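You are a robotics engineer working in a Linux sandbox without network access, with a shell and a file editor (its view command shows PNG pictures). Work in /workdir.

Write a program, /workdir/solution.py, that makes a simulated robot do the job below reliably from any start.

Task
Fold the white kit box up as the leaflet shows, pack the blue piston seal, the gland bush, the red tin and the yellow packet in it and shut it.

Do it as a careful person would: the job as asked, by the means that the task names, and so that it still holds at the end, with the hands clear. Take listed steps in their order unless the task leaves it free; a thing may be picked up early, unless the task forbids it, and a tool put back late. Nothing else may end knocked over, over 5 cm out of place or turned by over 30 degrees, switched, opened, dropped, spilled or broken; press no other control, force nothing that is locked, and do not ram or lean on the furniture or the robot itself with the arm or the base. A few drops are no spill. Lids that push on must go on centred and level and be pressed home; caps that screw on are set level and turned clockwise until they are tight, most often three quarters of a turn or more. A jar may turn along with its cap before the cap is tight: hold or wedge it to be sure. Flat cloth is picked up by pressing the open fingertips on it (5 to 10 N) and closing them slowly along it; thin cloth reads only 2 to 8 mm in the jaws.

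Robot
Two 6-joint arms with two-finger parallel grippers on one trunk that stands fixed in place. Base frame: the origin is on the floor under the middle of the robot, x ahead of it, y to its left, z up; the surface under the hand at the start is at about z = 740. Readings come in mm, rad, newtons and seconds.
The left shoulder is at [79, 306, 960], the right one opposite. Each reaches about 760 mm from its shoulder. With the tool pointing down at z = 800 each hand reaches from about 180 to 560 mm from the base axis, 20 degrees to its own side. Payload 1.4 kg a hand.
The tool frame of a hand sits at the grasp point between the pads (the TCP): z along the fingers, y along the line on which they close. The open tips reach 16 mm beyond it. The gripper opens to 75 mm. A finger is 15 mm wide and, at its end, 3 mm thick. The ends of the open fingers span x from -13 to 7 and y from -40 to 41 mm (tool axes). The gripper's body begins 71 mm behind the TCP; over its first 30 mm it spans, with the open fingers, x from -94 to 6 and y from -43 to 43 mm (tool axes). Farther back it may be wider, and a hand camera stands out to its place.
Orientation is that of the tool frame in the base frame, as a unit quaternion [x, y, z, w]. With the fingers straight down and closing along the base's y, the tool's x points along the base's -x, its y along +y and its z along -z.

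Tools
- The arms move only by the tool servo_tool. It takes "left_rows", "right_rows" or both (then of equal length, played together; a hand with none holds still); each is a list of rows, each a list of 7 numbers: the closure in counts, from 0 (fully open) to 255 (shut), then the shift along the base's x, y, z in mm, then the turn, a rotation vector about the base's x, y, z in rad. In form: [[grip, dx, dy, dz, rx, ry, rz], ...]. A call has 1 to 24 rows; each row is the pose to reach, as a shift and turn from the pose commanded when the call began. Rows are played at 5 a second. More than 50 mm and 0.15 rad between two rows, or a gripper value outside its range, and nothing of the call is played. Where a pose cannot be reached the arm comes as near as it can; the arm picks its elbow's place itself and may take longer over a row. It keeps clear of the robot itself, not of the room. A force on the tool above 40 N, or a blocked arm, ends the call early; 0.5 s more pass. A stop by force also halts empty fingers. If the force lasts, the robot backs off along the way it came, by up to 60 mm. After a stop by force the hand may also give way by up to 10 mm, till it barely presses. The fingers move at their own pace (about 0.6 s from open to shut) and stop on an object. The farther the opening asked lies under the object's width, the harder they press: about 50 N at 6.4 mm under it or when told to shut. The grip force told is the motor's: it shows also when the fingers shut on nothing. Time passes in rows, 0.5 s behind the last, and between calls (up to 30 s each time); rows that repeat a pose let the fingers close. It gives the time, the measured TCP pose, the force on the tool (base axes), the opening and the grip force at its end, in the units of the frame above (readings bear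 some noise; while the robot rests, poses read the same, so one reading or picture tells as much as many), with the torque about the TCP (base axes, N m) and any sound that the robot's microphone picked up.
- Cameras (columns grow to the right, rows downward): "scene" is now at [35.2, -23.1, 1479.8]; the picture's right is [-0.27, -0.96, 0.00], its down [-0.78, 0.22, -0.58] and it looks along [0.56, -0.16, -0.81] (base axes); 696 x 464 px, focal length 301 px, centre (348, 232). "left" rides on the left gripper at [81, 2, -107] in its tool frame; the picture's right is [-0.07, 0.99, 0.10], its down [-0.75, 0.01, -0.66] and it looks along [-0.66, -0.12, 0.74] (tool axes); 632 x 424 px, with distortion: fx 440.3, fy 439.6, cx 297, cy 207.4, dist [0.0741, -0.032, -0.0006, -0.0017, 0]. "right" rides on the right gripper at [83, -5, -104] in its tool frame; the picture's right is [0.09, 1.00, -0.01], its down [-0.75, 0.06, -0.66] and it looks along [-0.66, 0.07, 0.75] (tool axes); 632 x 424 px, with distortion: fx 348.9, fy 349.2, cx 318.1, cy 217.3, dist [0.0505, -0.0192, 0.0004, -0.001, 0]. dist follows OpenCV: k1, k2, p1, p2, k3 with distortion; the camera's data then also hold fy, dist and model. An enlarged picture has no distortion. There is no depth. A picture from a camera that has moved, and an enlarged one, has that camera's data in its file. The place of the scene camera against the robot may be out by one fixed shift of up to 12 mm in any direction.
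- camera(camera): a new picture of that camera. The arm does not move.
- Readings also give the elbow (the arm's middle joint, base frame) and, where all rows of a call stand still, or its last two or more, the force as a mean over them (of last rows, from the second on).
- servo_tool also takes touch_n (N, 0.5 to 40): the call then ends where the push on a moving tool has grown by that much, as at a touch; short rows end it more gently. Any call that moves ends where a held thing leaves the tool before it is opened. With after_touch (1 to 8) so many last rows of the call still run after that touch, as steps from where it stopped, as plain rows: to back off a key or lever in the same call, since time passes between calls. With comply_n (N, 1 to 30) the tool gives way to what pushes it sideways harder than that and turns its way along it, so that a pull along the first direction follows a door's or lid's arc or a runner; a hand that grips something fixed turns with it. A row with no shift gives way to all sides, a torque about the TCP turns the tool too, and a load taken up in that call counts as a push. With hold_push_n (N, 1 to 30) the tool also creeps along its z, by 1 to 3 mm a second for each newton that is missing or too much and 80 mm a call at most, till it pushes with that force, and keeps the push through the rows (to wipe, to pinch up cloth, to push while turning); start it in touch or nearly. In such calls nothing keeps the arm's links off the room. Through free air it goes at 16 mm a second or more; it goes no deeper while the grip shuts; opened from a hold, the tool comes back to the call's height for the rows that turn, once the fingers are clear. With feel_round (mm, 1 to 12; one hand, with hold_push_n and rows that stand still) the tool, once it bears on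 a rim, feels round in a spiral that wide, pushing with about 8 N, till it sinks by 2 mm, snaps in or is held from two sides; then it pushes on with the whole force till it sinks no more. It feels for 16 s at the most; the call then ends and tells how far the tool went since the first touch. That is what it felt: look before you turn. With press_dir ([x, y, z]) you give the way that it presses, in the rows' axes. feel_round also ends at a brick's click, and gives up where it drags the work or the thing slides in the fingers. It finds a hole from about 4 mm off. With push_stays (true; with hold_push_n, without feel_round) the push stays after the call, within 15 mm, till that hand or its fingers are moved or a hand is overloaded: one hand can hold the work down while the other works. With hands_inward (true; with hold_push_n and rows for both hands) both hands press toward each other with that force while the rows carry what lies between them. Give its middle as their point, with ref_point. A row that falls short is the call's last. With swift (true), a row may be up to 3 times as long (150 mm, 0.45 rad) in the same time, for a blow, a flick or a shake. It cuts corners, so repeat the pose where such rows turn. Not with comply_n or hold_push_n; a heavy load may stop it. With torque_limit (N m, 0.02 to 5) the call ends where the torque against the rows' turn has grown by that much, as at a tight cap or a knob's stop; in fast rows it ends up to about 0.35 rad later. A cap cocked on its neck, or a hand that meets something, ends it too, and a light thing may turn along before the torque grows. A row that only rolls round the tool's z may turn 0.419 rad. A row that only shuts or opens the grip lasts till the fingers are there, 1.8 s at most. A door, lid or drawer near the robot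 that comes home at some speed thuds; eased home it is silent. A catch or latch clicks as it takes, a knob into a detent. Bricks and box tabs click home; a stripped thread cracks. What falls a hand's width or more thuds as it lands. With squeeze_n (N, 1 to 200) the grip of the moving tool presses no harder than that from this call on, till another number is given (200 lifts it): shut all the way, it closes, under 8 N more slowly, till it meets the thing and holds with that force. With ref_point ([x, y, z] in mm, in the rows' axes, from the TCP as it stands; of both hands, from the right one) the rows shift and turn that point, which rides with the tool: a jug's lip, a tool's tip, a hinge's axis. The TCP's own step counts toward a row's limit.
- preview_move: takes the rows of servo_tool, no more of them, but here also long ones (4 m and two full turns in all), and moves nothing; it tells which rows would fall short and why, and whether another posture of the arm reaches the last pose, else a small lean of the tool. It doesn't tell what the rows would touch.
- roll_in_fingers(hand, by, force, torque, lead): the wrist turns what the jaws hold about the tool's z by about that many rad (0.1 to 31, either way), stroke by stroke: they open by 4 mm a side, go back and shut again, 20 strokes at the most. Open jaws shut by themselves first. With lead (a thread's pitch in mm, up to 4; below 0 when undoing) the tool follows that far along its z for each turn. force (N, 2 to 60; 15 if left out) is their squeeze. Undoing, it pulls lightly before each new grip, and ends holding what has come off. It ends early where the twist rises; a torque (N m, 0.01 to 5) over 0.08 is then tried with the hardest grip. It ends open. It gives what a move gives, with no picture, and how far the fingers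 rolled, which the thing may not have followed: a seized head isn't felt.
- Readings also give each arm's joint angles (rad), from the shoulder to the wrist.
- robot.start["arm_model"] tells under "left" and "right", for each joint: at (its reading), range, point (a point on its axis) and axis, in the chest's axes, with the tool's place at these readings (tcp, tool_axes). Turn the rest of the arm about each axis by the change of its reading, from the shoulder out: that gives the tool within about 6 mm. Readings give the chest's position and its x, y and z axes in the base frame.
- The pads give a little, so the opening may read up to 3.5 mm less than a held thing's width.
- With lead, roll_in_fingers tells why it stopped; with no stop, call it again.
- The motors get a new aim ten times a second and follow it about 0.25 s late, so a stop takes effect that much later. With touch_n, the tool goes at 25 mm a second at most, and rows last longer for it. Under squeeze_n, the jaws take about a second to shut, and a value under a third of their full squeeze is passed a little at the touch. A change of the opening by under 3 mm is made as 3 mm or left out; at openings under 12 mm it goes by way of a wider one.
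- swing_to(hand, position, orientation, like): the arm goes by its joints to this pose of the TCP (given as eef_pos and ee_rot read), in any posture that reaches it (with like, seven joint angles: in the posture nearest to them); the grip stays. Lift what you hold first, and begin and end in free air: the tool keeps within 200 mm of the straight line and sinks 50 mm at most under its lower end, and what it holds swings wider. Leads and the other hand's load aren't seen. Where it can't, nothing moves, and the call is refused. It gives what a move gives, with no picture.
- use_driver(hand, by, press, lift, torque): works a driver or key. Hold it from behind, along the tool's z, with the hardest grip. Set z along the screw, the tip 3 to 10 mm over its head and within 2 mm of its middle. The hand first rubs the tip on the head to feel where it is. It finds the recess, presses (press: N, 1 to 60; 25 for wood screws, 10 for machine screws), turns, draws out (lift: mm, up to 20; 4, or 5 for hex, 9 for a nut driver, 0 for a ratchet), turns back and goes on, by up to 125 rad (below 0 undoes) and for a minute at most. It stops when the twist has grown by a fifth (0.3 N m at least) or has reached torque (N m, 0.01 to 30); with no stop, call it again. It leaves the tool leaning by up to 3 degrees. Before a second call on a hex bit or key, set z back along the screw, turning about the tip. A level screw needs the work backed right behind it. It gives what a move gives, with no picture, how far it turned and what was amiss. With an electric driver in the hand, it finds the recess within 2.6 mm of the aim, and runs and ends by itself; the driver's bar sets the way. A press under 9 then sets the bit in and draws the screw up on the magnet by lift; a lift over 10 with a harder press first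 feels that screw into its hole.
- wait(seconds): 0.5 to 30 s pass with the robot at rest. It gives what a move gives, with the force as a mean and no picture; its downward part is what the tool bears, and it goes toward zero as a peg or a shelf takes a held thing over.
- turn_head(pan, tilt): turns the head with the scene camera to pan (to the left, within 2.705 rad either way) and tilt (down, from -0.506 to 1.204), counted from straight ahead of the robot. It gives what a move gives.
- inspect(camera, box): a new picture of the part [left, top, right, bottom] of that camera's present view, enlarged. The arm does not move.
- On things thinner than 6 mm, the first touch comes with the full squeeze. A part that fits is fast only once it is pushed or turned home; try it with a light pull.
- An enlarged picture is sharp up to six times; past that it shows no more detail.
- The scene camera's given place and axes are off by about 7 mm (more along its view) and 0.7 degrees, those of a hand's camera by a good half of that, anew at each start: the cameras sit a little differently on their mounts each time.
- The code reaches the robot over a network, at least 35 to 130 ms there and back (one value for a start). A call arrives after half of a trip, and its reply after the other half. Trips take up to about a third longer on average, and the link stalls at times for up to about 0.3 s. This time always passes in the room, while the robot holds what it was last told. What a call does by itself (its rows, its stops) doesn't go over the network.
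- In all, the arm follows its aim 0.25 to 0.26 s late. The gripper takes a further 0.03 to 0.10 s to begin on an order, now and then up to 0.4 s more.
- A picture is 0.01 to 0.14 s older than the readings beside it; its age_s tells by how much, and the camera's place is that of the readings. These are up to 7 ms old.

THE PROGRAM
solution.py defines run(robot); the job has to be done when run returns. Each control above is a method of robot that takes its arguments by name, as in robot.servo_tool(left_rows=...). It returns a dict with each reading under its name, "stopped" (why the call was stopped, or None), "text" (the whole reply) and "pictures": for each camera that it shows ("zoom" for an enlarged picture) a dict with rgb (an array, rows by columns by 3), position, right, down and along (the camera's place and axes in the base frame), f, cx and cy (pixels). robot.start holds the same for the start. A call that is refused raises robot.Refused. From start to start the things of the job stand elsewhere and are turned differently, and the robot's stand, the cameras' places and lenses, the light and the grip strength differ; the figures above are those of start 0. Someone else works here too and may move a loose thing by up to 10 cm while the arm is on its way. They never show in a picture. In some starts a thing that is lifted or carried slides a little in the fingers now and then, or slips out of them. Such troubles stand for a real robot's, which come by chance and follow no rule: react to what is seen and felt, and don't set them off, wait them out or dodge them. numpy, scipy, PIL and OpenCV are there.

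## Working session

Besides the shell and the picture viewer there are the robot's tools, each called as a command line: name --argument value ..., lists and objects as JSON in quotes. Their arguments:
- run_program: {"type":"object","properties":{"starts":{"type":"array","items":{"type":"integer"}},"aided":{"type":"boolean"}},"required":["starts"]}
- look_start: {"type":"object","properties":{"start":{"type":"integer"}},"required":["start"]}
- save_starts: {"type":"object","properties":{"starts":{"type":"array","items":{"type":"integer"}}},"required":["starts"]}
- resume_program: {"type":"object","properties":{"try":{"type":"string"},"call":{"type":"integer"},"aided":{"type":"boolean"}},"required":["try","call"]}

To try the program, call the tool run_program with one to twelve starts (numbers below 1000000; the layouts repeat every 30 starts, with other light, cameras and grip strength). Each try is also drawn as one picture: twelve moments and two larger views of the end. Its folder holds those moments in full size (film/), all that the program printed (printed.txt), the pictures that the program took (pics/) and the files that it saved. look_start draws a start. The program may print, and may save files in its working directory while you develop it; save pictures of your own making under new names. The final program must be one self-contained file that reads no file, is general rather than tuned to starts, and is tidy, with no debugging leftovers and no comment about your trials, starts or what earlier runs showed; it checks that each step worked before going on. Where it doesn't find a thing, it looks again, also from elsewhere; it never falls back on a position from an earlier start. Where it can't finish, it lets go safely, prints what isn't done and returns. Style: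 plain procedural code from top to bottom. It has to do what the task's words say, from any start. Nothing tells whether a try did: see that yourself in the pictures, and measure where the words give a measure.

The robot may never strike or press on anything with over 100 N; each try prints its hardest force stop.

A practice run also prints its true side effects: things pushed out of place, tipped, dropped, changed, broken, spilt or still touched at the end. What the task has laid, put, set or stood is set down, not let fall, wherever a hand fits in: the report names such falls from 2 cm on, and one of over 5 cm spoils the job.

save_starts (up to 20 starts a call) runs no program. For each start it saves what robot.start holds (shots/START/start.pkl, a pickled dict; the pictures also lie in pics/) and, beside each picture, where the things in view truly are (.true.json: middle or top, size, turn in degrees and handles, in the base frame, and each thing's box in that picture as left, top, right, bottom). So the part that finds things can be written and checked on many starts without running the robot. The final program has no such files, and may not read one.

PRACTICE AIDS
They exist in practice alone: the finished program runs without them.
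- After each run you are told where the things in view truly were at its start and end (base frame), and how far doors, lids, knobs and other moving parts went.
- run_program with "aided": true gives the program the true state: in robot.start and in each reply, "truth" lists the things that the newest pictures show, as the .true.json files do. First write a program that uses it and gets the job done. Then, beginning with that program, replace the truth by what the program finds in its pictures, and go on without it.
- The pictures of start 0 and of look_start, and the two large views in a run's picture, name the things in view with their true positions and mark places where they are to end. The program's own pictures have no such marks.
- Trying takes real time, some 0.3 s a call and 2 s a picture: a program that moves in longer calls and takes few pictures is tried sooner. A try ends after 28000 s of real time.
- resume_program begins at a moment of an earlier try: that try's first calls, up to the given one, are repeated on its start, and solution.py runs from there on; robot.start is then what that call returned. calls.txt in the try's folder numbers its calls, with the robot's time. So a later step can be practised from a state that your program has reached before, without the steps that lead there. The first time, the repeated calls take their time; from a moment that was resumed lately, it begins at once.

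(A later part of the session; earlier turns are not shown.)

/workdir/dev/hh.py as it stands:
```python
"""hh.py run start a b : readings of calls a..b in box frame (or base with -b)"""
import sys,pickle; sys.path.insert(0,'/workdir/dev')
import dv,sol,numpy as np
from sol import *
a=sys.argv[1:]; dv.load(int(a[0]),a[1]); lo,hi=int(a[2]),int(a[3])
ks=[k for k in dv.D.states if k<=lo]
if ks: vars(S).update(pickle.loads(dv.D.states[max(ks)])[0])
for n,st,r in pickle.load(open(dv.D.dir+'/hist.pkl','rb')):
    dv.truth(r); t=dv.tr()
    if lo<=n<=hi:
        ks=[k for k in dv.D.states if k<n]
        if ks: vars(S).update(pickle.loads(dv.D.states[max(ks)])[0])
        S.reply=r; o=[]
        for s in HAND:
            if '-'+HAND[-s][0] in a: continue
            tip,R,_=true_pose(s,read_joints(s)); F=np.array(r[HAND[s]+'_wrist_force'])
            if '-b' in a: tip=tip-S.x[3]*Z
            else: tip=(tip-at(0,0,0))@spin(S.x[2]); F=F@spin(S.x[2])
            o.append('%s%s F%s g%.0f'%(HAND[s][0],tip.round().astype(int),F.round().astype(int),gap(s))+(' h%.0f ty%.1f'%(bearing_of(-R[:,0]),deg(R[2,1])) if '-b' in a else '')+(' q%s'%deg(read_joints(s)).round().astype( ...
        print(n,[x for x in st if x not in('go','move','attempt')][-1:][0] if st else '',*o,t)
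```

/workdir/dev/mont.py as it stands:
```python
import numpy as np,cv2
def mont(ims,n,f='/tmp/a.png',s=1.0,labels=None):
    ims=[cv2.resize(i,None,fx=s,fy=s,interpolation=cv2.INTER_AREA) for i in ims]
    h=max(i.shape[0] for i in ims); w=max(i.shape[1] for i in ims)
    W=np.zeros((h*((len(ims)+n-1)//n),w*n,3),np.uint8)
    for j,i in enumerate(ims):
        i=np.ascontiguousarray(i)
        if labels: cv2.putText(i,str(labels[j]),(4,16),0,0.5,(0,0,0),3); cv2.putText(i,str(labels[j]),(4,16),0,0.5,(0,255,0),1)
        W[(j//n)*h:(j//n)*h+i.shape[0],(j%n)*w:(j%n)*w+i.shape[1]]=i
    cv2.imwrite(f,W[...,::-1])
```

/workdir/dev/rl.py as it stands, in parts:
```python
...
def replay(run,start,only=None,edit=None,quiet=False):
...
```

```bash
cd /workdir && grep -il click runs/082_start18/*.txt; tail -3 runs/082_start18/calls.txt | cut -c1-200; python3 dev/hh.py 82 18 355 397 | cut -c1-130; cat > /tmp/r1.py <<'E'
import sys; sys.path.insert(0,'/workdir/dev')
from rl import *
def ed(n,a,k): return (("front",-2,55),("top",-2,55)),k
replay(82,18,[191,215,242,266,291,321,341],ed)
for st,n in((6,[210,217]),(25,[163,172]),(24,[258,266]),(0,[299,307])): replay(75,st,n,ed)
E
python3 /tmp/r1.py
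```

```text
402 468.2 s inspect
403 468.3 s camera
404 468.4 s camera
355 roll_front l[ -44 -130   63] F[-1 -2  1] g0 r[10 22 -1] F[ 2  0 28] g0 [424, -131, -104, 0] 
357 roll_front l[-45 -96  78] F[-1 -3  0] g0 r[10 22 -1] F[ 2  1 27] g0 [424, -131, -104, 0] F61 T32
359 roll_front l[-45 -76  82] F[-2 -3  0] g0 r[10 22 -1] F[ 2 -1 27] g0 [424, -131, -104, 0] F73 T38 I2
361 roll_front l[-45 -57  78] F[-2 -4  1] g0 r[10 22 -1] F[ 1  1 26] g0 [424, -131, -104, 0] F83 T44 I4
363 roll_front l[-45 -48  69] F[-1 -3  2] g15 r[10 22 -1] F[ 1  0 27] g0 [424, -131, -104, 0] F91 T52 I6
365 roll_front l[-45 -53  54] F[-1 -2  3] g50 r[10 22 -1] F[ 3  0 27] g0 [424, -131, -104, 0] RF92 T67 I10
367 roll_front l[-46 -59  34] F[ 0 -1  4] g56 r[10 22 -1] F[ 2  0 27] g0 [424, -131, -104, 0] R90 RF89 F87 T97
369 roll_front l[-45 -64  22] F[1 1 4] g56 r[10 22 -1] F[ 2  0 26] g0 [424, -131, -104, 0] I26
371 roll_front l[-46 -72  12] F[-1  0  4] g46 r[ 9 22 -1] F[ 2  0 27] g0 [424, -131, -104, 0] F88 I51
373 roll_front l[-52 -63   4] F[-1 -1  2] g30 r[ 9 22 -1] F[ 3  0 28] g0 [424, -131, -104, 0] I58
375 roll_front l[-50 -69   6] F[ 0  1 -1] g22 r[ 4 24  5] F[-1  1  2] g0 [421, -130, -103, 0] T76 I89
377 roll_front l[-50 -72   6] F[2 3 5] g14 r[ 4 25  5] F[-1  0  1] g0 [422, -130, -104, 0] T71 I102
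379 roll_front l[-50 -73   6] F[0 1 1] g8 r[ 4 25  5] F[1 0 2] g0 [422, -130, -104, 0] I110
381 roll_front l[-49 -74   6] F[2 3 3] g9 r[ 4 25  5] F[ 0 -1  1] g0 [422, -130, -104, 0] 
383 latch_front l[-49 -74   6] F[1 3 4] g9 r[ 44 -32  83] F[ 0 -1  0] g0 [422, -130, -104, 1] 
385 latch_front l[-50 -75   5] F[1 3 8] g9 r[ 44 -33  82] F[ 0 -2  1] g0 [422, -130, -104, 1] 
387 latch_front l[-50 -76   4] F[ 1  1 10] g9 r[ 44 -33  82] F[ 0 -1  1] g0 [422, -130, -104, 0] I108
389 latch_front l[-51 -77   2] F[ 2  1 16] g9 r[ 44 -33  82] F[ 1 -1  0] g0 [422, -130, -104, 1] T73
391 latch_front l[-50 -75   5] F[-1  0  4] g9 r[ 44 -33  82] F[-1 -1  1] g0 [422, -130, -104, 1] 
393 latch_front l[-47 -76   6] F[-1 -1  0] g40 r[ 44 -33  82] F[ 0 -1  1] g0 [423, -131, -104, 0] I104
395 park l[-47 -76   7] F[-1 -1 -1] g40 r[129  40 177] F[-1 -3 -2] g75 [423, -131, -104, 0] 
397 look_at_front l[-132 -119   81] F[0 1 0] g75 r[130  40 177] F[ 0 -3 -1] g75 [423, -131, -104, 0] 
18 191  0.66 [ 0.9 -1.4 -0.1] F0/0 T-2/0 ; 18 215  0.58 [ 0.9 -1.5 -0.3] F0/1 T0/0 ; 18 266  0.60 [ 1.2 -2.1  0.3] F4/4 T20/22 ; 18 341  0.60 [ 1.2 -1.7  0.3] F15/14 T30/32 ; 
6 210  0.71 [-8.7  7.9  0.2] F1/1 T18/11 ; 6 217  0.66 [-10.8   7.9   0.3] F1/7 T47/12 ; 
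25 163  0.67 [ 1.5  2.2 -0.3] F-2/1 T17/9 ; 25 172  0.65 [1.7 2.6 0.6] F16/14 T34/11 ; 
24 258  0.62 [1.1 1.9 0.4] F-2/0 T4/1 ; 24 266  0.71 [1.7 1.8 0.5] F-1/0 T3/1 ; 
0 299  0.74 [-0.4 -1.9 -0.3] F-1/0 T2/0 ; 
```

```bash
cd /workdir && wc -l dev/parts/*.py
```

```text
  371 dev/parts/p1.py
  301 dev/parts/p2.py
  146 dev/parts/p3.py
  374 dev/parts/p4.py
  206 dev/parts/p5.py
  103 dev/parts/p6.py
   74 dev/parts/p7.py
  180 dev/parts/p8.py
   35 dev/parts/p9.py
 1790 total
```

```bash
cd /workdir && cat dev/parts/p1.py
```

```text
"""Fold the flat kit box, pack the four parts in it and shut it.

Lengths are in mm, forces in N and fold angles in degrees. A hand is named by
its side s: -1 is left, +1 is right. The box frame has its origin under the
middle of the floor panel, x to the right, y toward the lid and z up.
"""
import re
from types import SimpleNamespace

import cv2
import numpy as np
from scipy.ndimage import binary_fill_holes, distance_transform_edt, label, map_coordinates
from scipy.optimize import linear_sum_assignment
from scipy.spatial.transform import Rotation

S = SimpleNamespace()  # all that is known about the robot and the work
HAND = {-1: "left", 1: "right"}
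Z = np.array([0, 0, 1.0])
rad, deg, norm = np.radians, np.degrees, np.linalg.norm


class Stuck(Exception):
    """A step could not be done."""


# ---------------------------------------------------------------- geometry


def sn(a):
    return np.sin(rad(a))


def cs(a):
    return np.cos(rad(a))


def wrap(a):
    return (a + 180) % 360 - 180


def unit(v):
    v = np.asarray(v, float)
    return v / (norm(v, axis=-1, keepdims=True) + 1e-12)


def bearing_of(v):
    return deg(np.arctan2(v[1], v[0]))


def rot(v):
    """The rotation matrix of a rotation vector (rad)."""
    return cv2.Rodrigues(np.array(v, float))[0]


def rotvec(R):
    return Rotation.from_matrix(R).as_rotvec()


def spin(a):
    return rot([0, 0, rad(a)])


def axes(z, x):
    """Tool axes with z as given and x as near to the given way as can be."""
    z = unit(z)
    x = unit(np.array(x, float) - z * (z @ x))
    return np.c_[x, np.cross(z, x), z]


def about(point, turn):
    """The 4 x 4 motion that turns about a point (rotation vector in degrees)."""
    M = np.eye(4)
    M[:3, :3] = rot(rad(turn))
    M[:3, 3] = point - M[:3, :3] @ point
    return M


def apply(M, p):
    return np.asarray(p, float) @ M[:3, :3].T + M[:3, 3]


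# ---------------------------------------------------------------- the box

CARD = 1.4  # half the card's thickness


def mirrored(half):
    return half + [(-x, y) for x, y in half[::-1]]


def make_panels():
    """name: (parent, point on the crease, crease axis, outline when flat)"""
    panels = {
        "floor": (None, None, None, mirrored([(86.5, -74), (86.5, 74)])),
        "front": ("floor", (0, -74), (-1, 0), mirrored([(87.4, -119), (87.4, -79), (86, -74)])),
        "top": ("front", (0, -119), (-1, 0), mirrored([(83.1, -125.9), (83.1, -119)])),
        "inner": ("top", (0, -125.9), (-1, 0), mirrored(
            [(29.7, -167.5), (32, -170.5), (62.6, -170.5), (64.6, -167.5), (80.3, -167.5), (83.1, -125.9)])),
        "back": ("floor", (0, 74), (1, 0), mirrored([(86, 74), (86, 119.1)])),
        "lid": ("back", (0, 119.1), (1, 0), mirrored([(82.1, 119.1), (82.1, 256.4), (76.8, 257.6)])),
        "flap": ("lid", (0, 257.6), (1, 0), mirrored([(76.8, 257.6), (65.2, 293.1)])),
    }
    for s in (-1, 1):
        for name, parent, point, axis, outline in [
            ("side", "floor", (s * 86.5, 0), (0, -s), [(86.5, -70.8), (130.6, -70.8), (130.6, 70.8), (86.5, 70.8)]),
            ("front ear", ("side", s), (0, -70.8), (-1, 0),
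             [(89.2, -70.8), (89.2, -128.3), (118.8, -128.3), (128.7, -108.3), (128.7, -70.8)]),
            ("back ear", ("side", s), (0, 70.8), (1, 0),
             [(128.7, 70.8), (128.7, 103), (118.8, 123), (89.2, 123), (89.2, 70.8)]),
            ("wing", "lid", (s * 82.1, 0), (0, -s),
             [(82.1, 125), (88.9, 126.8), (97.6, 132.6), (108.6, 146.8), (118.3, 165.5), (118.3, 235.7),
              (82.1, 249.6)]),
        ]:
            panels[name, s] = (parent, point, axis, [(s * x, y) for x, y in outline][::s])
    return panels


PANELS = make_panels()
NAMES = list(PANELS)

# What is estimated from the pictures lies in one vector, S.x: the box's x, y and
# yaw, the table's height, how far the tray is rocked back, the fold angles, the
# error of the scene camera and, for each arm, the errors of its joints (0:6),
# of its stand (6:11) and of its camera's mount (11:17), and its sag (17:20).
TABLE, ROCK = 3, 4
FOLD = {name: 4 + i for i, name in enumerate(NAMES)}
UPRIGHT = [FOLD[name] for name in NAMES if isinstance(name, tuple)]  # folds that spring back to upright at most
SCENE = slice(19, 25)
ARM = {-1: slice(25, 45), 1: slice(45, 65)}
SPREAD = np.r_[0, 0, 0, 10, np.zeros(15), [9] * 3, [.7] * 3,
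               ([2.5] * 6 + [8, 8, 3, .3, .3] + [4] * 3 + [.5] * 3 + [1] * 3) * 2]


def box_frame(x):
    M = np.eye(4)
    M[:3, :3] = spin(x[2])
    M[:3, 3] = x[0], x[1], x[TABLE]
    return M


def panel_frames(x):
    """For each panel, the motion from the flat blank to where it is."""
    F = [box_frame(x) @ about([0, 74, CARD], [-x[ROCK], 0, 0])]
    for name in NAMES[1:]:
        parent, point, axis, _ = PANELS[name]
        F.append(F[NAMES.index(parent)] @ about([*point, CARD], np.array([*axis, 0]) * x[FOLD[name]]))
    return np.array(F)


def angle(name):
    return S.x[FOLD[name]]


def at(*p):
    """A point of the box frame in the base frame."""
    return apply(box_frame(S.x), p)


def along(*v):
    """A direction of the box frame in the base frame."""
    return spin(S.x[2]) @ np.array(v, float)


def tool(z, x=(0, -1, 0)):
    """Tool axes given in the box frame."""
    return spin(S.x[2]) @ axes(z, x)


# ---------------------------------------------------------------- the arms

JOINTS = [0, 1, 3, 4, 5, 6]
TIP = np.array([0, 0, 16.0])  # the fingertips in the tool frame
STIFFNESS = np.array([80, 80, 80, 10, 10, 10]) * 1e3  # of the joints, N mm / rad
MARGINS = rad([[3, 3, 22, 3, 3, 3], [-3] * 6])  # kept from the joints' limits
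LAG = np.array([4, 13, 11, 7, 7, 8]) * 1e-3  # by how much friction keeps a joint back, rad


def arm_model(start, s):
    m, chest = start["arm_model"][HAND[s]], np.array(start["chest position"])
    return dict(at=np.array(m["at"])[JOINTS], range=np.array(m["range"])[JOINTS].T,
                point=np.array(m["point"])[JOINTS] + chest, axis=unit(np.array(m["axis"])[JOINTS]),
                tcp=m["tcp"] + chest, R=Rotation.from_matrix(np.array(m["tool_axes"]).T).as_matrix())


def forward(s, q):
    """The TCP, the tool's axes and each joint's point and axis at these joint angles."""
    m, R, t, points, lines = S.model[s], np.eye(3), np.zeros(3), [], []
    for point, axis, a in zip(m["point"], m["axis"], q - m["at"]):
        points.append(R @ point + t)
        lines.append(R @ axis)
        R = R @ rot(axis * a)
        t = points[-1] - R @ point
    return R @ m["tcp"] + t, R @ m["R"], np.array(points), np.array(lines)


def inverse(s, p, R, q, limits=(-9, 9)):
    """Joint angles near q that bring the fingertips exactly, and the tool's axes nearly, to a pose of the TCP."""
    for k in range(60):
        p0, R0, points, lines = forward(s, q)
        weight = 200 if k < 8 else 25
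        e = np.r_[p - p0 + (R - R0) @ TIP, weight * rotvec(R @ R0.T)]
        J = np.c_[np.cross(lines, p0 + R0 @ TIP - points), weight * lines]
        for _ in range(2):
            step = np.linalg.solve(J @ J.T + 25 * np.eye(6), J @ e)
            J[(q <= limits[0]) & (step < 0) | (q >= limits[1]) & (step > 0)] = 0
        if abs(e).max() < .02 or k > 8 and abs(step).max() < 1e-4:
            break
        q = np.clip(q + step * min(1, .3 / (abs(step).max() + 1e-9)), *limits)
    return q, norm(e[:3]), deg(norm(e[3:]) / weight)


def stand(s, x):
    """Where the arm's stand truly is, as a motion from where it is said to be."""
    c = x[ARM[s]]
    M = about(S.model[s]["point"][0], [c[9], c[10], 0])
    M[:3, 3] += c[6:9]
    return M


def joint_errors(s, q, x):
    c = x[ARM[s]]
    p, R, points, lines = forward(s, q)
    lever = (np.cross(p + R @ [-40, 0, -130] - points, -Z) * lines).sum(1) / 300
    return rad(c[:6] + lever * c[[17, 17, 18, 19, 19, 19]])


def true_pose(s, q, x=None):
    """The fingertips, the tool's axes and the joints as they truly lie at these joint readings."""
    x = S.x if x is None else x
    M = stand(s, x)
    p, R, points, _ = forward(s, q + joint_errors(s, q, x))
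    return apply(M, p + R @ TIP), M[:3, :3] @ R, apply(M, points)


def true_inverse(s, tip, R, q):
    """The joint readings for a true pose, and by how many degrees the tool has to lean away from it."""
    M, limits = np.linalg.inv(stand(s, S.x)), S.model[s]["range"] + MARGINS
    for _ in range(2):
        errors = joint_errors(s, q, S.x)
        q, miss, lean = inverse(s, apply(M, tip - R @ TIP), M[:3, :3] @ R, q + errors, limits + errors)
        q = q - errors
    return q, lean if miss < 4 else 180


def read_pose(s):
    return np.array(S.reply[HAND[s] + "_eef_pos"]), Rotation.from_quat(S.reply[HAND[s] + "_ee_rot"]).as_matrix()


def read_joints(s):
    return inverse(s, *read_pose(s), np.array(S.reply[HAND[s] + "_joint angles"])[JOINTS])[0]


def gap(s):
    return S.reply[HAND[s] + "_finger_gap"]


def tip_now(s):
    return true_pose(s, read_joints(s))[0]


def aim(s):
    return true_pose(s, S.arm[s]["q"])[:2]


def tip_jacobian(s, q):
    p, R, points, lines = forward(s, q)
    return np.cross(lines, p + R @ TIP - points)


def stiffness(s):
    J = tip_jacobian(s, S.arm[s]["q"])
    return np.linalg.inv(J.T @ (J / STIFFNESS[:, None]))


def push_now(s):
    """The force with which the fingertips press, from how far they trail their command."""
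    return S.arm[s]["push"] + stiffness(s) @ (aim(s)[0] - tip_now(s))


def call(name, **arguments):
    reply = getattr(S.robot, name)(**arguments)
    if "left_eef_pos" in reply:
        S.reply = reply
        S.clicks += sum(line.count("click") for line in reply["text"].split("\n") if "heard" in line)
    return reply


def plan(paths, speed, ramp):
    """Each arm's state at every row along paths of (tip, tool axes[, opening[, push]])."""
    here = {s: (*aim(s), S.arm[s]["gap"], S.arm[s]["push"]) for s in paths}
    state, rows = S.arm, []
    for k in range(max(map(len, paths.values()))):
        there, n = {}, 1
        for s, path in paths.items():
            tip, R, opening, push = (*path[min(k, len(path) - 1)], None, None)[:4]
            a = here[s]
            b = there[s] = tip, R, a[2] if opening is None else opening, 0 * Z if push is None else push
            n = max(n, norm(b[0] - a[0]) / speed, norm(rotvec(R @ a[1].T)) / .13, norm(b[3] - a[3]) / ramp)
        for u in np.linspace(0, 1, int(np.ceil(n - .01)) + 1)[1:]:
            state = dict(state)
            for s, old in state.items():
                q, opening, push = old["q"], old["gap"], old["push"]
                if s in paths:
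                    a, b = here[s], there[s]
                    tip, opening, push = (a[j] + (b[j] - a[j]) * u for j in (0, 2, 3))
                    q, lean = true_inverse(s, tip, rot(u * rotvec(b[1] @ a[1].T)) @ a[1], q)
                    if lean > 30:
                        raise Stuck(f"the {HAND[s]} hand cannot reach {tip.round()}")
                lag = np.clip(old["lag"] + 2 * (q - old["q"]), -LAG, LAG)
                low, high = S.model[s]["range"]
                command = np.clip(q + lag + tip_jacobian(s, q) @ push / STIFFNESS, low + .04, high - .04)
                state[s] = dict(q=q, lag=lag, gap=opening, push=push, command=forward(s, command)[:2])
            rows.append(state)
        here = there
    return rows


def make_rows(states, hands):
    """The arguments of one call that plays the first states, and for each row the number of its state."""
    rows, index = {s: [] for s in hands}, []
    last = {s: S.arm[s]["command"] for s in hands}
    for j, state in enumerate(states):
        step = {s: (state[s]["command"][0] - last[s][0], rotvec(state[s]["command"][1] @ last[s][1].T)) for s in hands}
        n = int(max(max(norm(d) / 48, norm(w) / .135) for d, w in step.values())) + 1
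        if index and (len(index) + n > 24 or max(norm(r[-1][4:]) for r in rows.values()) > 1.4):
            break
        for s in hands:
            p, R = S.arm[s]["command"]
            for u in np.linspace(0, 1, n + 1)[1:]:
                rows[s].append([round(255 * (1 - state[s]["gap"] / 75))] + np.r_[
                    last[s][0] + u * step[s][0] - p, rotvec(rot(u * step[s][1]) @ last[s][1] @ R.T)].tolist())
            last[s] = state[s]["command"]
        index += [j] * n
    return {HAND[s] + "_rows": r for s, r in rows.items()}, index


def move(paths, speed=40, ramp=3, **options):
    """Play the hands' paths together, leaving out a few rows if need be; speed is in mm a row, ramp in N a row."""
    states, hands, stops, left_out = plan(paths, speed, ramp), list(paths), 0, 0
    while states:
        rows, index = make_rows(states, hands)
        short = re.search(r"row (\d+): ([^;]*)", call("preview_move", **rows)["text"])
        if short:
            del states[index[int(short.group(1)) - 1]]
            left_out += 1
            if left_out > 5:
                raise Stuck(short.group(2))
            continue
        stopped = call("servo_tool", **rows, **options)["stopped"]
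        row = re.search(r"row (\d+)", stopped or "")
        j = index[min(len(index), int(row.group(1))) - 1] if row else index[-1]
        S.arm, states = {s: dict(a) for s, a in states[j].items()}, states[j + 1:]
        if stopped:
            hands, stops = list(HAND), stops + 1
            for s in HAND:
                S.arm[s]["command"] = read_pose(s)
            if "left the tool" not in stopped or stops > 3:
                for s in HAND:
                    S.arm[s].update(q=read_joints(s), push=0 * Z)
                raise Stuck(stopped)


def go(s, *path, **options):
    move({s: path}, **options)


def rise(s, height=75, opening=None):
    """Waypoints that take the push off and lift the hand."""
    tip, R = aim(s)
    return [(tip, R, opening), (np.r_[tip[:2], max(tip[2], S.x[TABLE] + height)], R)]
```

```bash
cd /workdir && cat dev/parts/p5.py dev/parts/p8.py
```

```text
# ---------------------------------------------------------------- folding the tray

FRONT = ("front", "top", "inner")  # the panels of the double front wall


def hold(s, x, y, force, out=31, ahead=12, turn=25, brace=(0, 0)):
    """Pin the card to the table with shut fingertips."""
    R = tool([-s * sn(out), sn(ahead), -cs(out)], [s * sn(turn), -cs(turn), 0])
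    go(s, *rise(s), *[(at(x, y, z), R, 0) for z in (75, 20, 10, 4)], (at(x, y, 4), R, 0, along(*brace, -force)), ramp=5)


def park(*hands):
    move({s: rise(s) + [(at(s * 190, -20, 100), tool(-Z, [s * .6, -1, 0]), 75)] for s in hands}, ramp=5)


def pin(s, x, y, force, **lean):
    """Hold the floor down, and see that the box has not been moved meanwhile."""
    for _ in range(3):
        if S.arm[s]["push"].any() and norm(aim(s)[0] - at(x, y, 4)) < 8:
            return
        if -s * (aim(-s)[0] - at(0, 0, 0)) @ along(1, 0, 0) < 100:
            park(-s)
        hold(s, x, y, force, **lean)
        look()


def lift_edge(s, crease, out, length, camera, fold, inward):
    """Break a crease: press an open finger against the panel's cut edge and wipe that upward, step by step.

    Gives the angle reached, or None if the edge slipped off. Even then it stays a little raised, and holds better
    the next time.
    """
    def arc(a):
        return cs(a) * out + sn(a) * Z

    out = along(*out)
    R = axes(-arc(81), along(*camera))
    edge = at(*crease) - 22 * arc(-9) + length * arc(fold) - min(8, length * sn(fold)) * Z
    down = 3 * (length * sn(fold) < 8) * Z
    go(s, *rise(s), *[(edge + 11 * out + z * Z, R, 44) for z in (75, 20, 12, 6)], (edge + 7 * out, R),
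       (edge + 7 * out, R, 44, -down))
    go(s, (edge, R, 44, -down - inward * arc(fold)))
    origin, upward = np.r_[tip_now(s)[:2], edge[2] + 2] - length * arc(fold), 180 / length
    for _ in range(20):
        go(s, (origin + length * arc(fold), R, 44, upward * arc(fold + 90) - inward * arc(fold)), ramp=8)
        way = tip_now(s) - origin
        before, fold = fold, deg(np.arctan2(way[2], way @ out))
        upward += 1.5 * (length * sn(fold - before) < 3)
        if norm(way) < length - 12:
            return None
        if fold > 38:
            break
    return fold


def crank(s, crease, y, radius, fold, R, force):
    """Push a raised panel round its crease as far as it goes and press it flat, so that it springs back upright."""
    def arc(a, f, way):
        push = f * along(-s * sn(way), 0, cs(way))
        return at(s * (crease + radius * cs(a) + 5 * sn(a)), y, 1 + radius * sn(a) - 5 * cs(a)) + .3 * push, R, 0, push

    needed = 2
    for _ in range(16):
        go(s, arc(fold + 18, needed, fold + 12), speed=6, ramp=4)
        push = push_now(s)
        x, _, z = (tip_now(s) - .3 * push - at(s * crease, y, 1)) @ spin(S.x[2])
        fold = deg(np.arctan2(z, s * x) + 5 / np.hypot(x, z)) % 360
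        needed = np.clip(push @ along(-s * sn(fold), 0, cs(fold)), 0, 16)
        if fold > 150:
            break
    go(s, arc(fold + 10, needed + 3, fold + 15), *[arc(170, force, 180)] * 2, ramp=5)
    go(s, arc(fold, 0, 0), (arc(fold, 0, 0)[0] + along(s * 30, 0, 50), R), speed=15, ramp=8)


def lift_side(s, inward):
    pin(-s, -s * 15, 0, 26, out=38, ahead=8, turn=10, brace=(s * 4, 0))
    lift_edge(s, (s * 86.5, 0, 0), (s, 0, 0), 44.5, (0, -1, 0), angle(("side", s)), inward)
    tip, R = tip_now(s), aim(s)[1]
    go(s, (tip + along(s * 5, 0, 0), R), (at(s * 130, 0, 50), R), ramp=6)


def fold_side(s):
    pin(-s, -s * 15, 0, 26, out=38, ahead=8, turn=10, brace=(s * 4, 0))
    R = tool([-s * sn(28), 0, -cs(28)])
    go(s, *[(at(s * x, 0, z), R, 0) for x, z in [(145, 30), (145, 12), (140, 4), (125, 4), (119, 11)]])
    crank(s, 86.5, 0, 34, 30, R, 25)
    park(s)


def fold_ear(s, end):
    """Sweep an ear in round its upright crease; end is -1 at the front and +1 at the back."""
    path, radius = [], 43 + end
    for a in np.linspace(-68, 172, 16):
        lean = np.interp(a, [40, 130], [.36, 0])
        R = tool([-s * lean, sn(20), -cs(20)]) if end > 0 else \
            tool([-s * lean, 0, -1], [s * sn(np.interp(a, [-45, 40], [50, 35])), cs(35), 0])
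        path.append((at(s * (90 - radius * sn(a)), end * (71 + radius * cs(a)), 14), R, 0,
                     (a > 0) * 1.5 * along(-s * cs(a), -end * sn(a), 0)))
    go(s, *rise(s), (path[0][0] + 60 * Z, path[0][1], 0))
    go(s, *path, speed=20)
    go(s, (path[-2][0], R), (path[-3][0] + 60 * Z, R), speed=20)


def fold_ears(s):
    """Fold in the ears of a side that still stand out, and push the side upright again."""
    pin(-s, -s * 33, -15, 16, turn=0)
    for end, name in [(-1, "front ear"), (1, "back ear")]:
        if angle((name, s)) < 74:
            fold_ear(s, end)
    R = tool([-s * sn(25), 0, -cs(25)])
    go(s, *rise(s), *[(at(s * x, 0, z), R, 0, along(-s * f, 0, 0)) for x, z, f in [
        (135, 75, 0), (135, 22, 0), (110, 25, 0), (90, 28, 2), (90, 28, 2), (110, 35, 0), (135, 75, 0)]], speed=25)


def pin_for_front(s):
    pin(-s, -s * 4, 28, 25, ahead=3, brace=(0, -2))


def lift_front(s, inward):
    """Lift the front panels by their edge and swing them upright, so that they spring back half way."""
    pin(-s, -s * 15, 8, 25, out=38, ahead=0, brace=(0, -3))
    fold = lift_edge(s, (s * 18, -74, 0), (0, -1, 0), 93.5, (s, 0, 0), angle("front"), inward)
    if fold:
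        go(s, *[(at(s * 18, -52 - 92 * cs(a), 92 * sn(a) - 2), tool([-s * sn(.4 * (a - fold)), sn(9), -1], [s, 0, 0]), 44,
                 2 * along(0, sn(a), cs(a)) + 4 * along(0, cs(a), -sn(a))) for a in np.linspace(fold, 92, 6)], speed=12)
    tip, R = tip_now(s), aim(s)[1]
    go(s, (tip + along(0, -5, 5), R), (tip + along(0, -20, 25), R), speed=15, ramp=6)


def crease_top(s):
    """Straddle the raised front panels and press the lowest one down, so that the other finger bends the upper ones."""
    def pose(front, off, opening, lean, force=0):
        R = tool([-s * .3, sn(lean), -cs(lean)], [s, 0, 0])
        tip = at(s * 45, -77 - 34 * cs(front), 34 * sn(front) + off) + s * R[:, 1] * opening / 2
        return tip, R, opening, -force * Z

    pin_for_front(s)
    front = angle("front")
    width = 60 * cs(front + 15)
    go(s, *rise(s, 95), pose(front, 70, 65, 15), pose(front, 25, 65, 15), pose(front, 6, 60, 15), speed=20)
    settle(s)
    go(s, pose(front, 4, 60, 15), *[pose(front, 4, width, 15)] * 2)
    go(s, *[pose(front * (1 - u), 3, width - 3 * u, 15 * (1 - u), 8 + 14 * u) for u in (.2, .4, .6, .8, 1, 1, 1)], speed=6)
    go(s, pose(10, 5, width, 5), *[pose(10, 8, 60, 10)] * 2, pose(10, 70, 60, 10), ramp=8)


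def raise_front(s):
    """Scoop up the inner wall, grip it and carry it up, which sets the front wall's crease."""
    def pose(front, lean):
        return (at(s * 25, -74 - 45 * cs(front) - 18 * sn(lean), 45 * sn(front) + 18 * cs(lean)),
                tool([-s * .4, sn(lean), -cs(lean)], [s, 0, 0]))

    pin_for_front(s)
    tip, R = pose(0, 20)
    go(s, (at(s * 25, -152, 70), R, 60), (at(s * 25, -152, 17), R), (at(s * 25, -140, 17), R, 45),
       (tip, R, 20), (tip, R, 8), speed=20)
    go(s, *[(tip, R, 0)] * 2)
    go(s, *[(*pose(front, lean), 0, 5 * along(0, sn(front), cs(front)))
            for front, lean in [(20, 20), (40, 17), (60, 10), (88, 0), (88, 0)]], speed=6)
    tip = pose(60, 0)[0]
    go(s, pose(88, 0), (tip, pose(0, 10)[1], 30), (tip + 50 * Z, R), speed=15)


def roll_front(s):
    """Roll the inner wall over the ears with one finger and take the double wall loosely between the jaws."""
    def on_inner(folds, off):
        a = np.cumsum(folds)
        return -74 - cs(a) @ [45, 6.9, 33] - off * sn(a[2]), sn(a) @ [45, 6.9, 33] - off * cs(a[2])

    def pose(yz, opening, lean):
        R = tool([-s * .35, sn(lean), -cs(lean)], [s, 0, 0])
        return at(s * 45, *yz) + s * R[:, 1] * opening / 2, R, opening

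    pin_for_front(s)
    start = _, top, inner = [angle(name) for name in FRONT]
    go(s, *rise(s, 110), pose((on_inner(start, 22)[0], 110), 0, 20),
       *[pose(on_inner(start, off), 0, 20) for off in (22, 15, 8)], speed=20)
    extra = 0 * Z
    for folds, off, opening, lean, push in [
            ((62, top + 3, inner), 6, 0, 20, (.7, 0)), ((76, top + 5, inner), 6, 0, 20, (.7, 0)),
            ((84, top + 10, inner + 3), 5, 0, 20, (1, -1)), ((90, top + 20, inner + 5), 4, 15, 18, (1, -2)),
            ((90, 70, 7), 3, 50, 14, (1, -3)), ((90, 88, 10), 2, 55, 10, (0, -5)), ((90, 100, 15), 2, 55, 8, (-1, -6)),
            ((90, 103, 28), 1, 45, 6, (-2, -7)), ((90, 100, 43), 0, 30, 4, (0, -7))]:
        tip, R, _ = pose(on_inner(folds, off), opening, lean)
        push = along(0, *push) + extra
        go(s, (tip + .4 * push, R, opening, push), speed=8)
        extra = extra + .5 * stiffness(s) @ along(*(aim(s)[0] - tip_now(s)) @ spin(S.x[2]) * [0, 1, 1])
        extra *= 3 / max(3, norm(extra))
    for opening in (22, 16, 11, 6):
        width = max(opening, 9.7)
        go(s, *[(*pose((width - 75.4, 11), width, 2)[:2], opening, -4 * Z)] * 2)


def latch_front(s):
    """Press on the wall's top with the other hand and pinch its foot till the tabs click."""
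    R, (tip, Q), before = tool([s * sn(22), sn(5), -cs(22)], [-s * sn(5), -cs(5), 0]), aim(s), S.clicks
    go(-s, *rise(-s), (at(-s * 60, -69, 70), R), (at(-s * 60, -69, 52), R), (at(-s * 60, -69, 47), R, 0, -24 * Z),
       speed=20, ramp=6)
    for squeeze, down in [(9, 10), (13, 14), (18, 20)]:
        if S.clicks < before + 2:
            go(s, *[(tip, Q, 0, -down * Z)] * 6, squeeze_n=squeeze)
    go(s, *[(tip, Q, 0, -6 * Z)] * 4, squeeze_n=5)
    go(s, *[(tip, Q, 40)] * 2, squeeze_n=200)
    park(-s)


# ---------------------------------------------------------------- the steps of the leaflet


def let_go():
    """Set down what is held, open the jaws and lift both hands."""
    for s in HAND:
        try:
            tip, R = aim(s)
            if S.held.pop(s, None) and gap(s) > 20:
                tip = above(*tip[:2], 8)
                go(s, (tip, R), speed=12)
            go(s, *[(tip, R, min(75, gap(s) + 14))] * 3, (np.r_[tip[:2], max(tip[2], S.x[TABLE] + 90)], R),
               speed=15, ramp=6, squeeze_n=200)
            p, Q = S.arm[s]["command"]
            call("swing_to", hand=HAND[s], position=p.tolist(), orientation=Rotation.from_matrix(Q).as_quat().tolist())
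        except (Stuck, S.robot.Refused) as trouble:
            print("while letting go:", trouble)


def attempt(action, *arguments):
    """Do an action and tell whether it ran to its end; if not, let go, so that it can be tried again."""
    try:
        action(*arguments)
        return True
    except (Stuck, S.robot.Refused) as trouble:
        print(f"{action.__name__}: {trouble}")
        let_go()
        return False


def make_room():
    """Set aside what is in the way and slide the blank to where both hands can work on it."""
    for _ in range(20):
        strokes = route(S.place)
        if not attempt(advance_blank, strokes):
            clear_view(-1, 1)
            see_blank()
            find_parts(PARTS)
        elif not strokes:
            return
    raise Stuck("the blank does not slide to its place")


def look_at_front(s, *changed):
    go(s, *rise(s, 80), (at(s * 135, -115, 80), tool(-Z, [s, -.2, 0]), 75))
    look(*changed, hands=[s])


def put_side_up(s):
    side = "side", s
    for inward in (10, 12, 8, 14) * 3:
        if angle(side) < 11:
            attempt(lift_side, s, inward)
            look((side, -2, 60), hands=[s])
        else:
            attempt(fold_side, s)
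            look((side, 10, 130), (("front ear", s), -70, 30), (("back ear", s), -70, 30), hands=[s])
        if angle(side) > 74:
            return
    raise Stuck(f"the {HAND[s]} side does not stay up")


def turn_ears_in(s):
    ears = ("front ear", s), ("back ear", s)
    for _ in range(4):
        attempt(fold_ears, s)
        look((("side", s), 55, 115), *[(ear, 0, 150) for ear in ears], hands=[s])
        if min(map(angle, ears)) > 74:
            return
    raise Stuck(f"the {HAND[s]} ears do not stay in")


def put_front_up(s):
    """Break the front wall's lower and upper crease, and raise it."""
    for inward in (6, 9, 12) * 4:
        if angle("front") < 33:
            attempt(lift_front, s, inward)
            look_at_front(s, ("front", -2, 60))
        else:
            attempt(crease_top, s)
            look_at_front(s, ("front", 0, 55), ("top", 0, 55))
            if angle("top") > 14:
                break
    for _ in range(4 * (angle("top") > 14)):
        attempt(raise_front, s)
        look_at_front(s, ("front", 0, 80), ("top", 5, 55))
        if angle("front") > 28:
            return
    raise Stuck("the front wall does not stay up")


def lock_front(s):
    for _ in range(4):
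        before = S.clicks
        if attempt(roll_front, s):
            attempt(latch_front, s)
        if S.clicks < before + 2:
            look_at_front(s, ("front", 20, 95), ("top", 10, 100), ("inner", 0, 110))
        if S.clicks >= before + 2 or angle("front") > 80 and sum(map(angle, FRONT)) > 255:
            S.x[[FOLD[name] for name in FRONT]] = 89.5, 83, 97
            S.x[[FOLD[name, k] for name in ("side", "front ear") for k in HAND]] = 89.5
            go(s, *rise(s, 80), (at(s * 110, -70, 80), aim(s)[1]), speed=20)
            look(("front", 20, 95), hands=HAND)
            if angle("front") > 80:
                return
    raise Stuck("the front wall's tabs do not click home")


def put_lid_up(s):
    for _ in range(1):
        attempt(tip_box, -s) and attempt(raise_lid, s) and attempt(twist_wings, s)
        look(("back", 10, 60), (("wing", -1), 0, 100), (("wing", 1), 0, 100), hands=HAND)
        if min(angle(("wing", k)) for k in HAND) > 25:
            return
    raise Stuck("the lid does not come up")


def bend_flap(s):
    for _ in range(4):
        attempt(twist_flap, s)
        look(("back", 10, 60), ("flap", 0, 120), hands=[s])
        if angle("flap") > 50:
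            return
    raise Stuck("the lid's flap does not stay bent")


def stand_wing_up(s):
    for _ in range(5):
        park(s)
        if attempt(lay_lid, -s) and look(("back", angle("back") - 15, angle("back") + 10)):
            done = attempt(fold_wing, s)
            if look((("wing", s), 30, 115), hands=[s]) and done:
                attempt(let_lid_up, -s)
        if angle(("wing", s)) > 80:
            return
    raise Stuck(f"the lid's {HAND[s]} wing does not stay up")


def fold_box():
    for s in (-1, 1):
        put_side_up(s)
    for s in (1, -1):
        turn_ears_in(s)
    put_front_up(-1)
    lock_front(-1)
    put_lid_up(1)
    bend_flap(1)
    for s in (-1, 1):
        stand_wing_up(s)
    park(-1)
    set_tray_down(1)
    S.x[ROCK] = 0
    park(1)
    look(("back", 10, 60), hands=HAND)


def pack(name):
    for _ in range(6):
        if not attempt(carry_in, name):
            clear_view(-1, 1)
            look()
        S.packed = see_packed()
        if name in S.packed:
            return
        find_parts([name])
    raise Stuck(f"the {name} cannot be brought into the box")


def shut_box(s):
    for _ in range(1):
        look(("back", 15, 60), hands=HAND)
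        attempt(shut_lid, s)
        S.x[FOLD["flap"]] = 86
        move({k: rise(k, 130) + [(at(k * 150, -20, z), tool(-Z, [k, -1, 0]), 75) for z in (130, 50)] for k in HAND})
        look(("back", 60, 100), ("lid", 30, 105), hands=HAND)
        if angle("back") + angle("lid") > 174:
            return
    raise Stuck("the lid does not stay shut")
```

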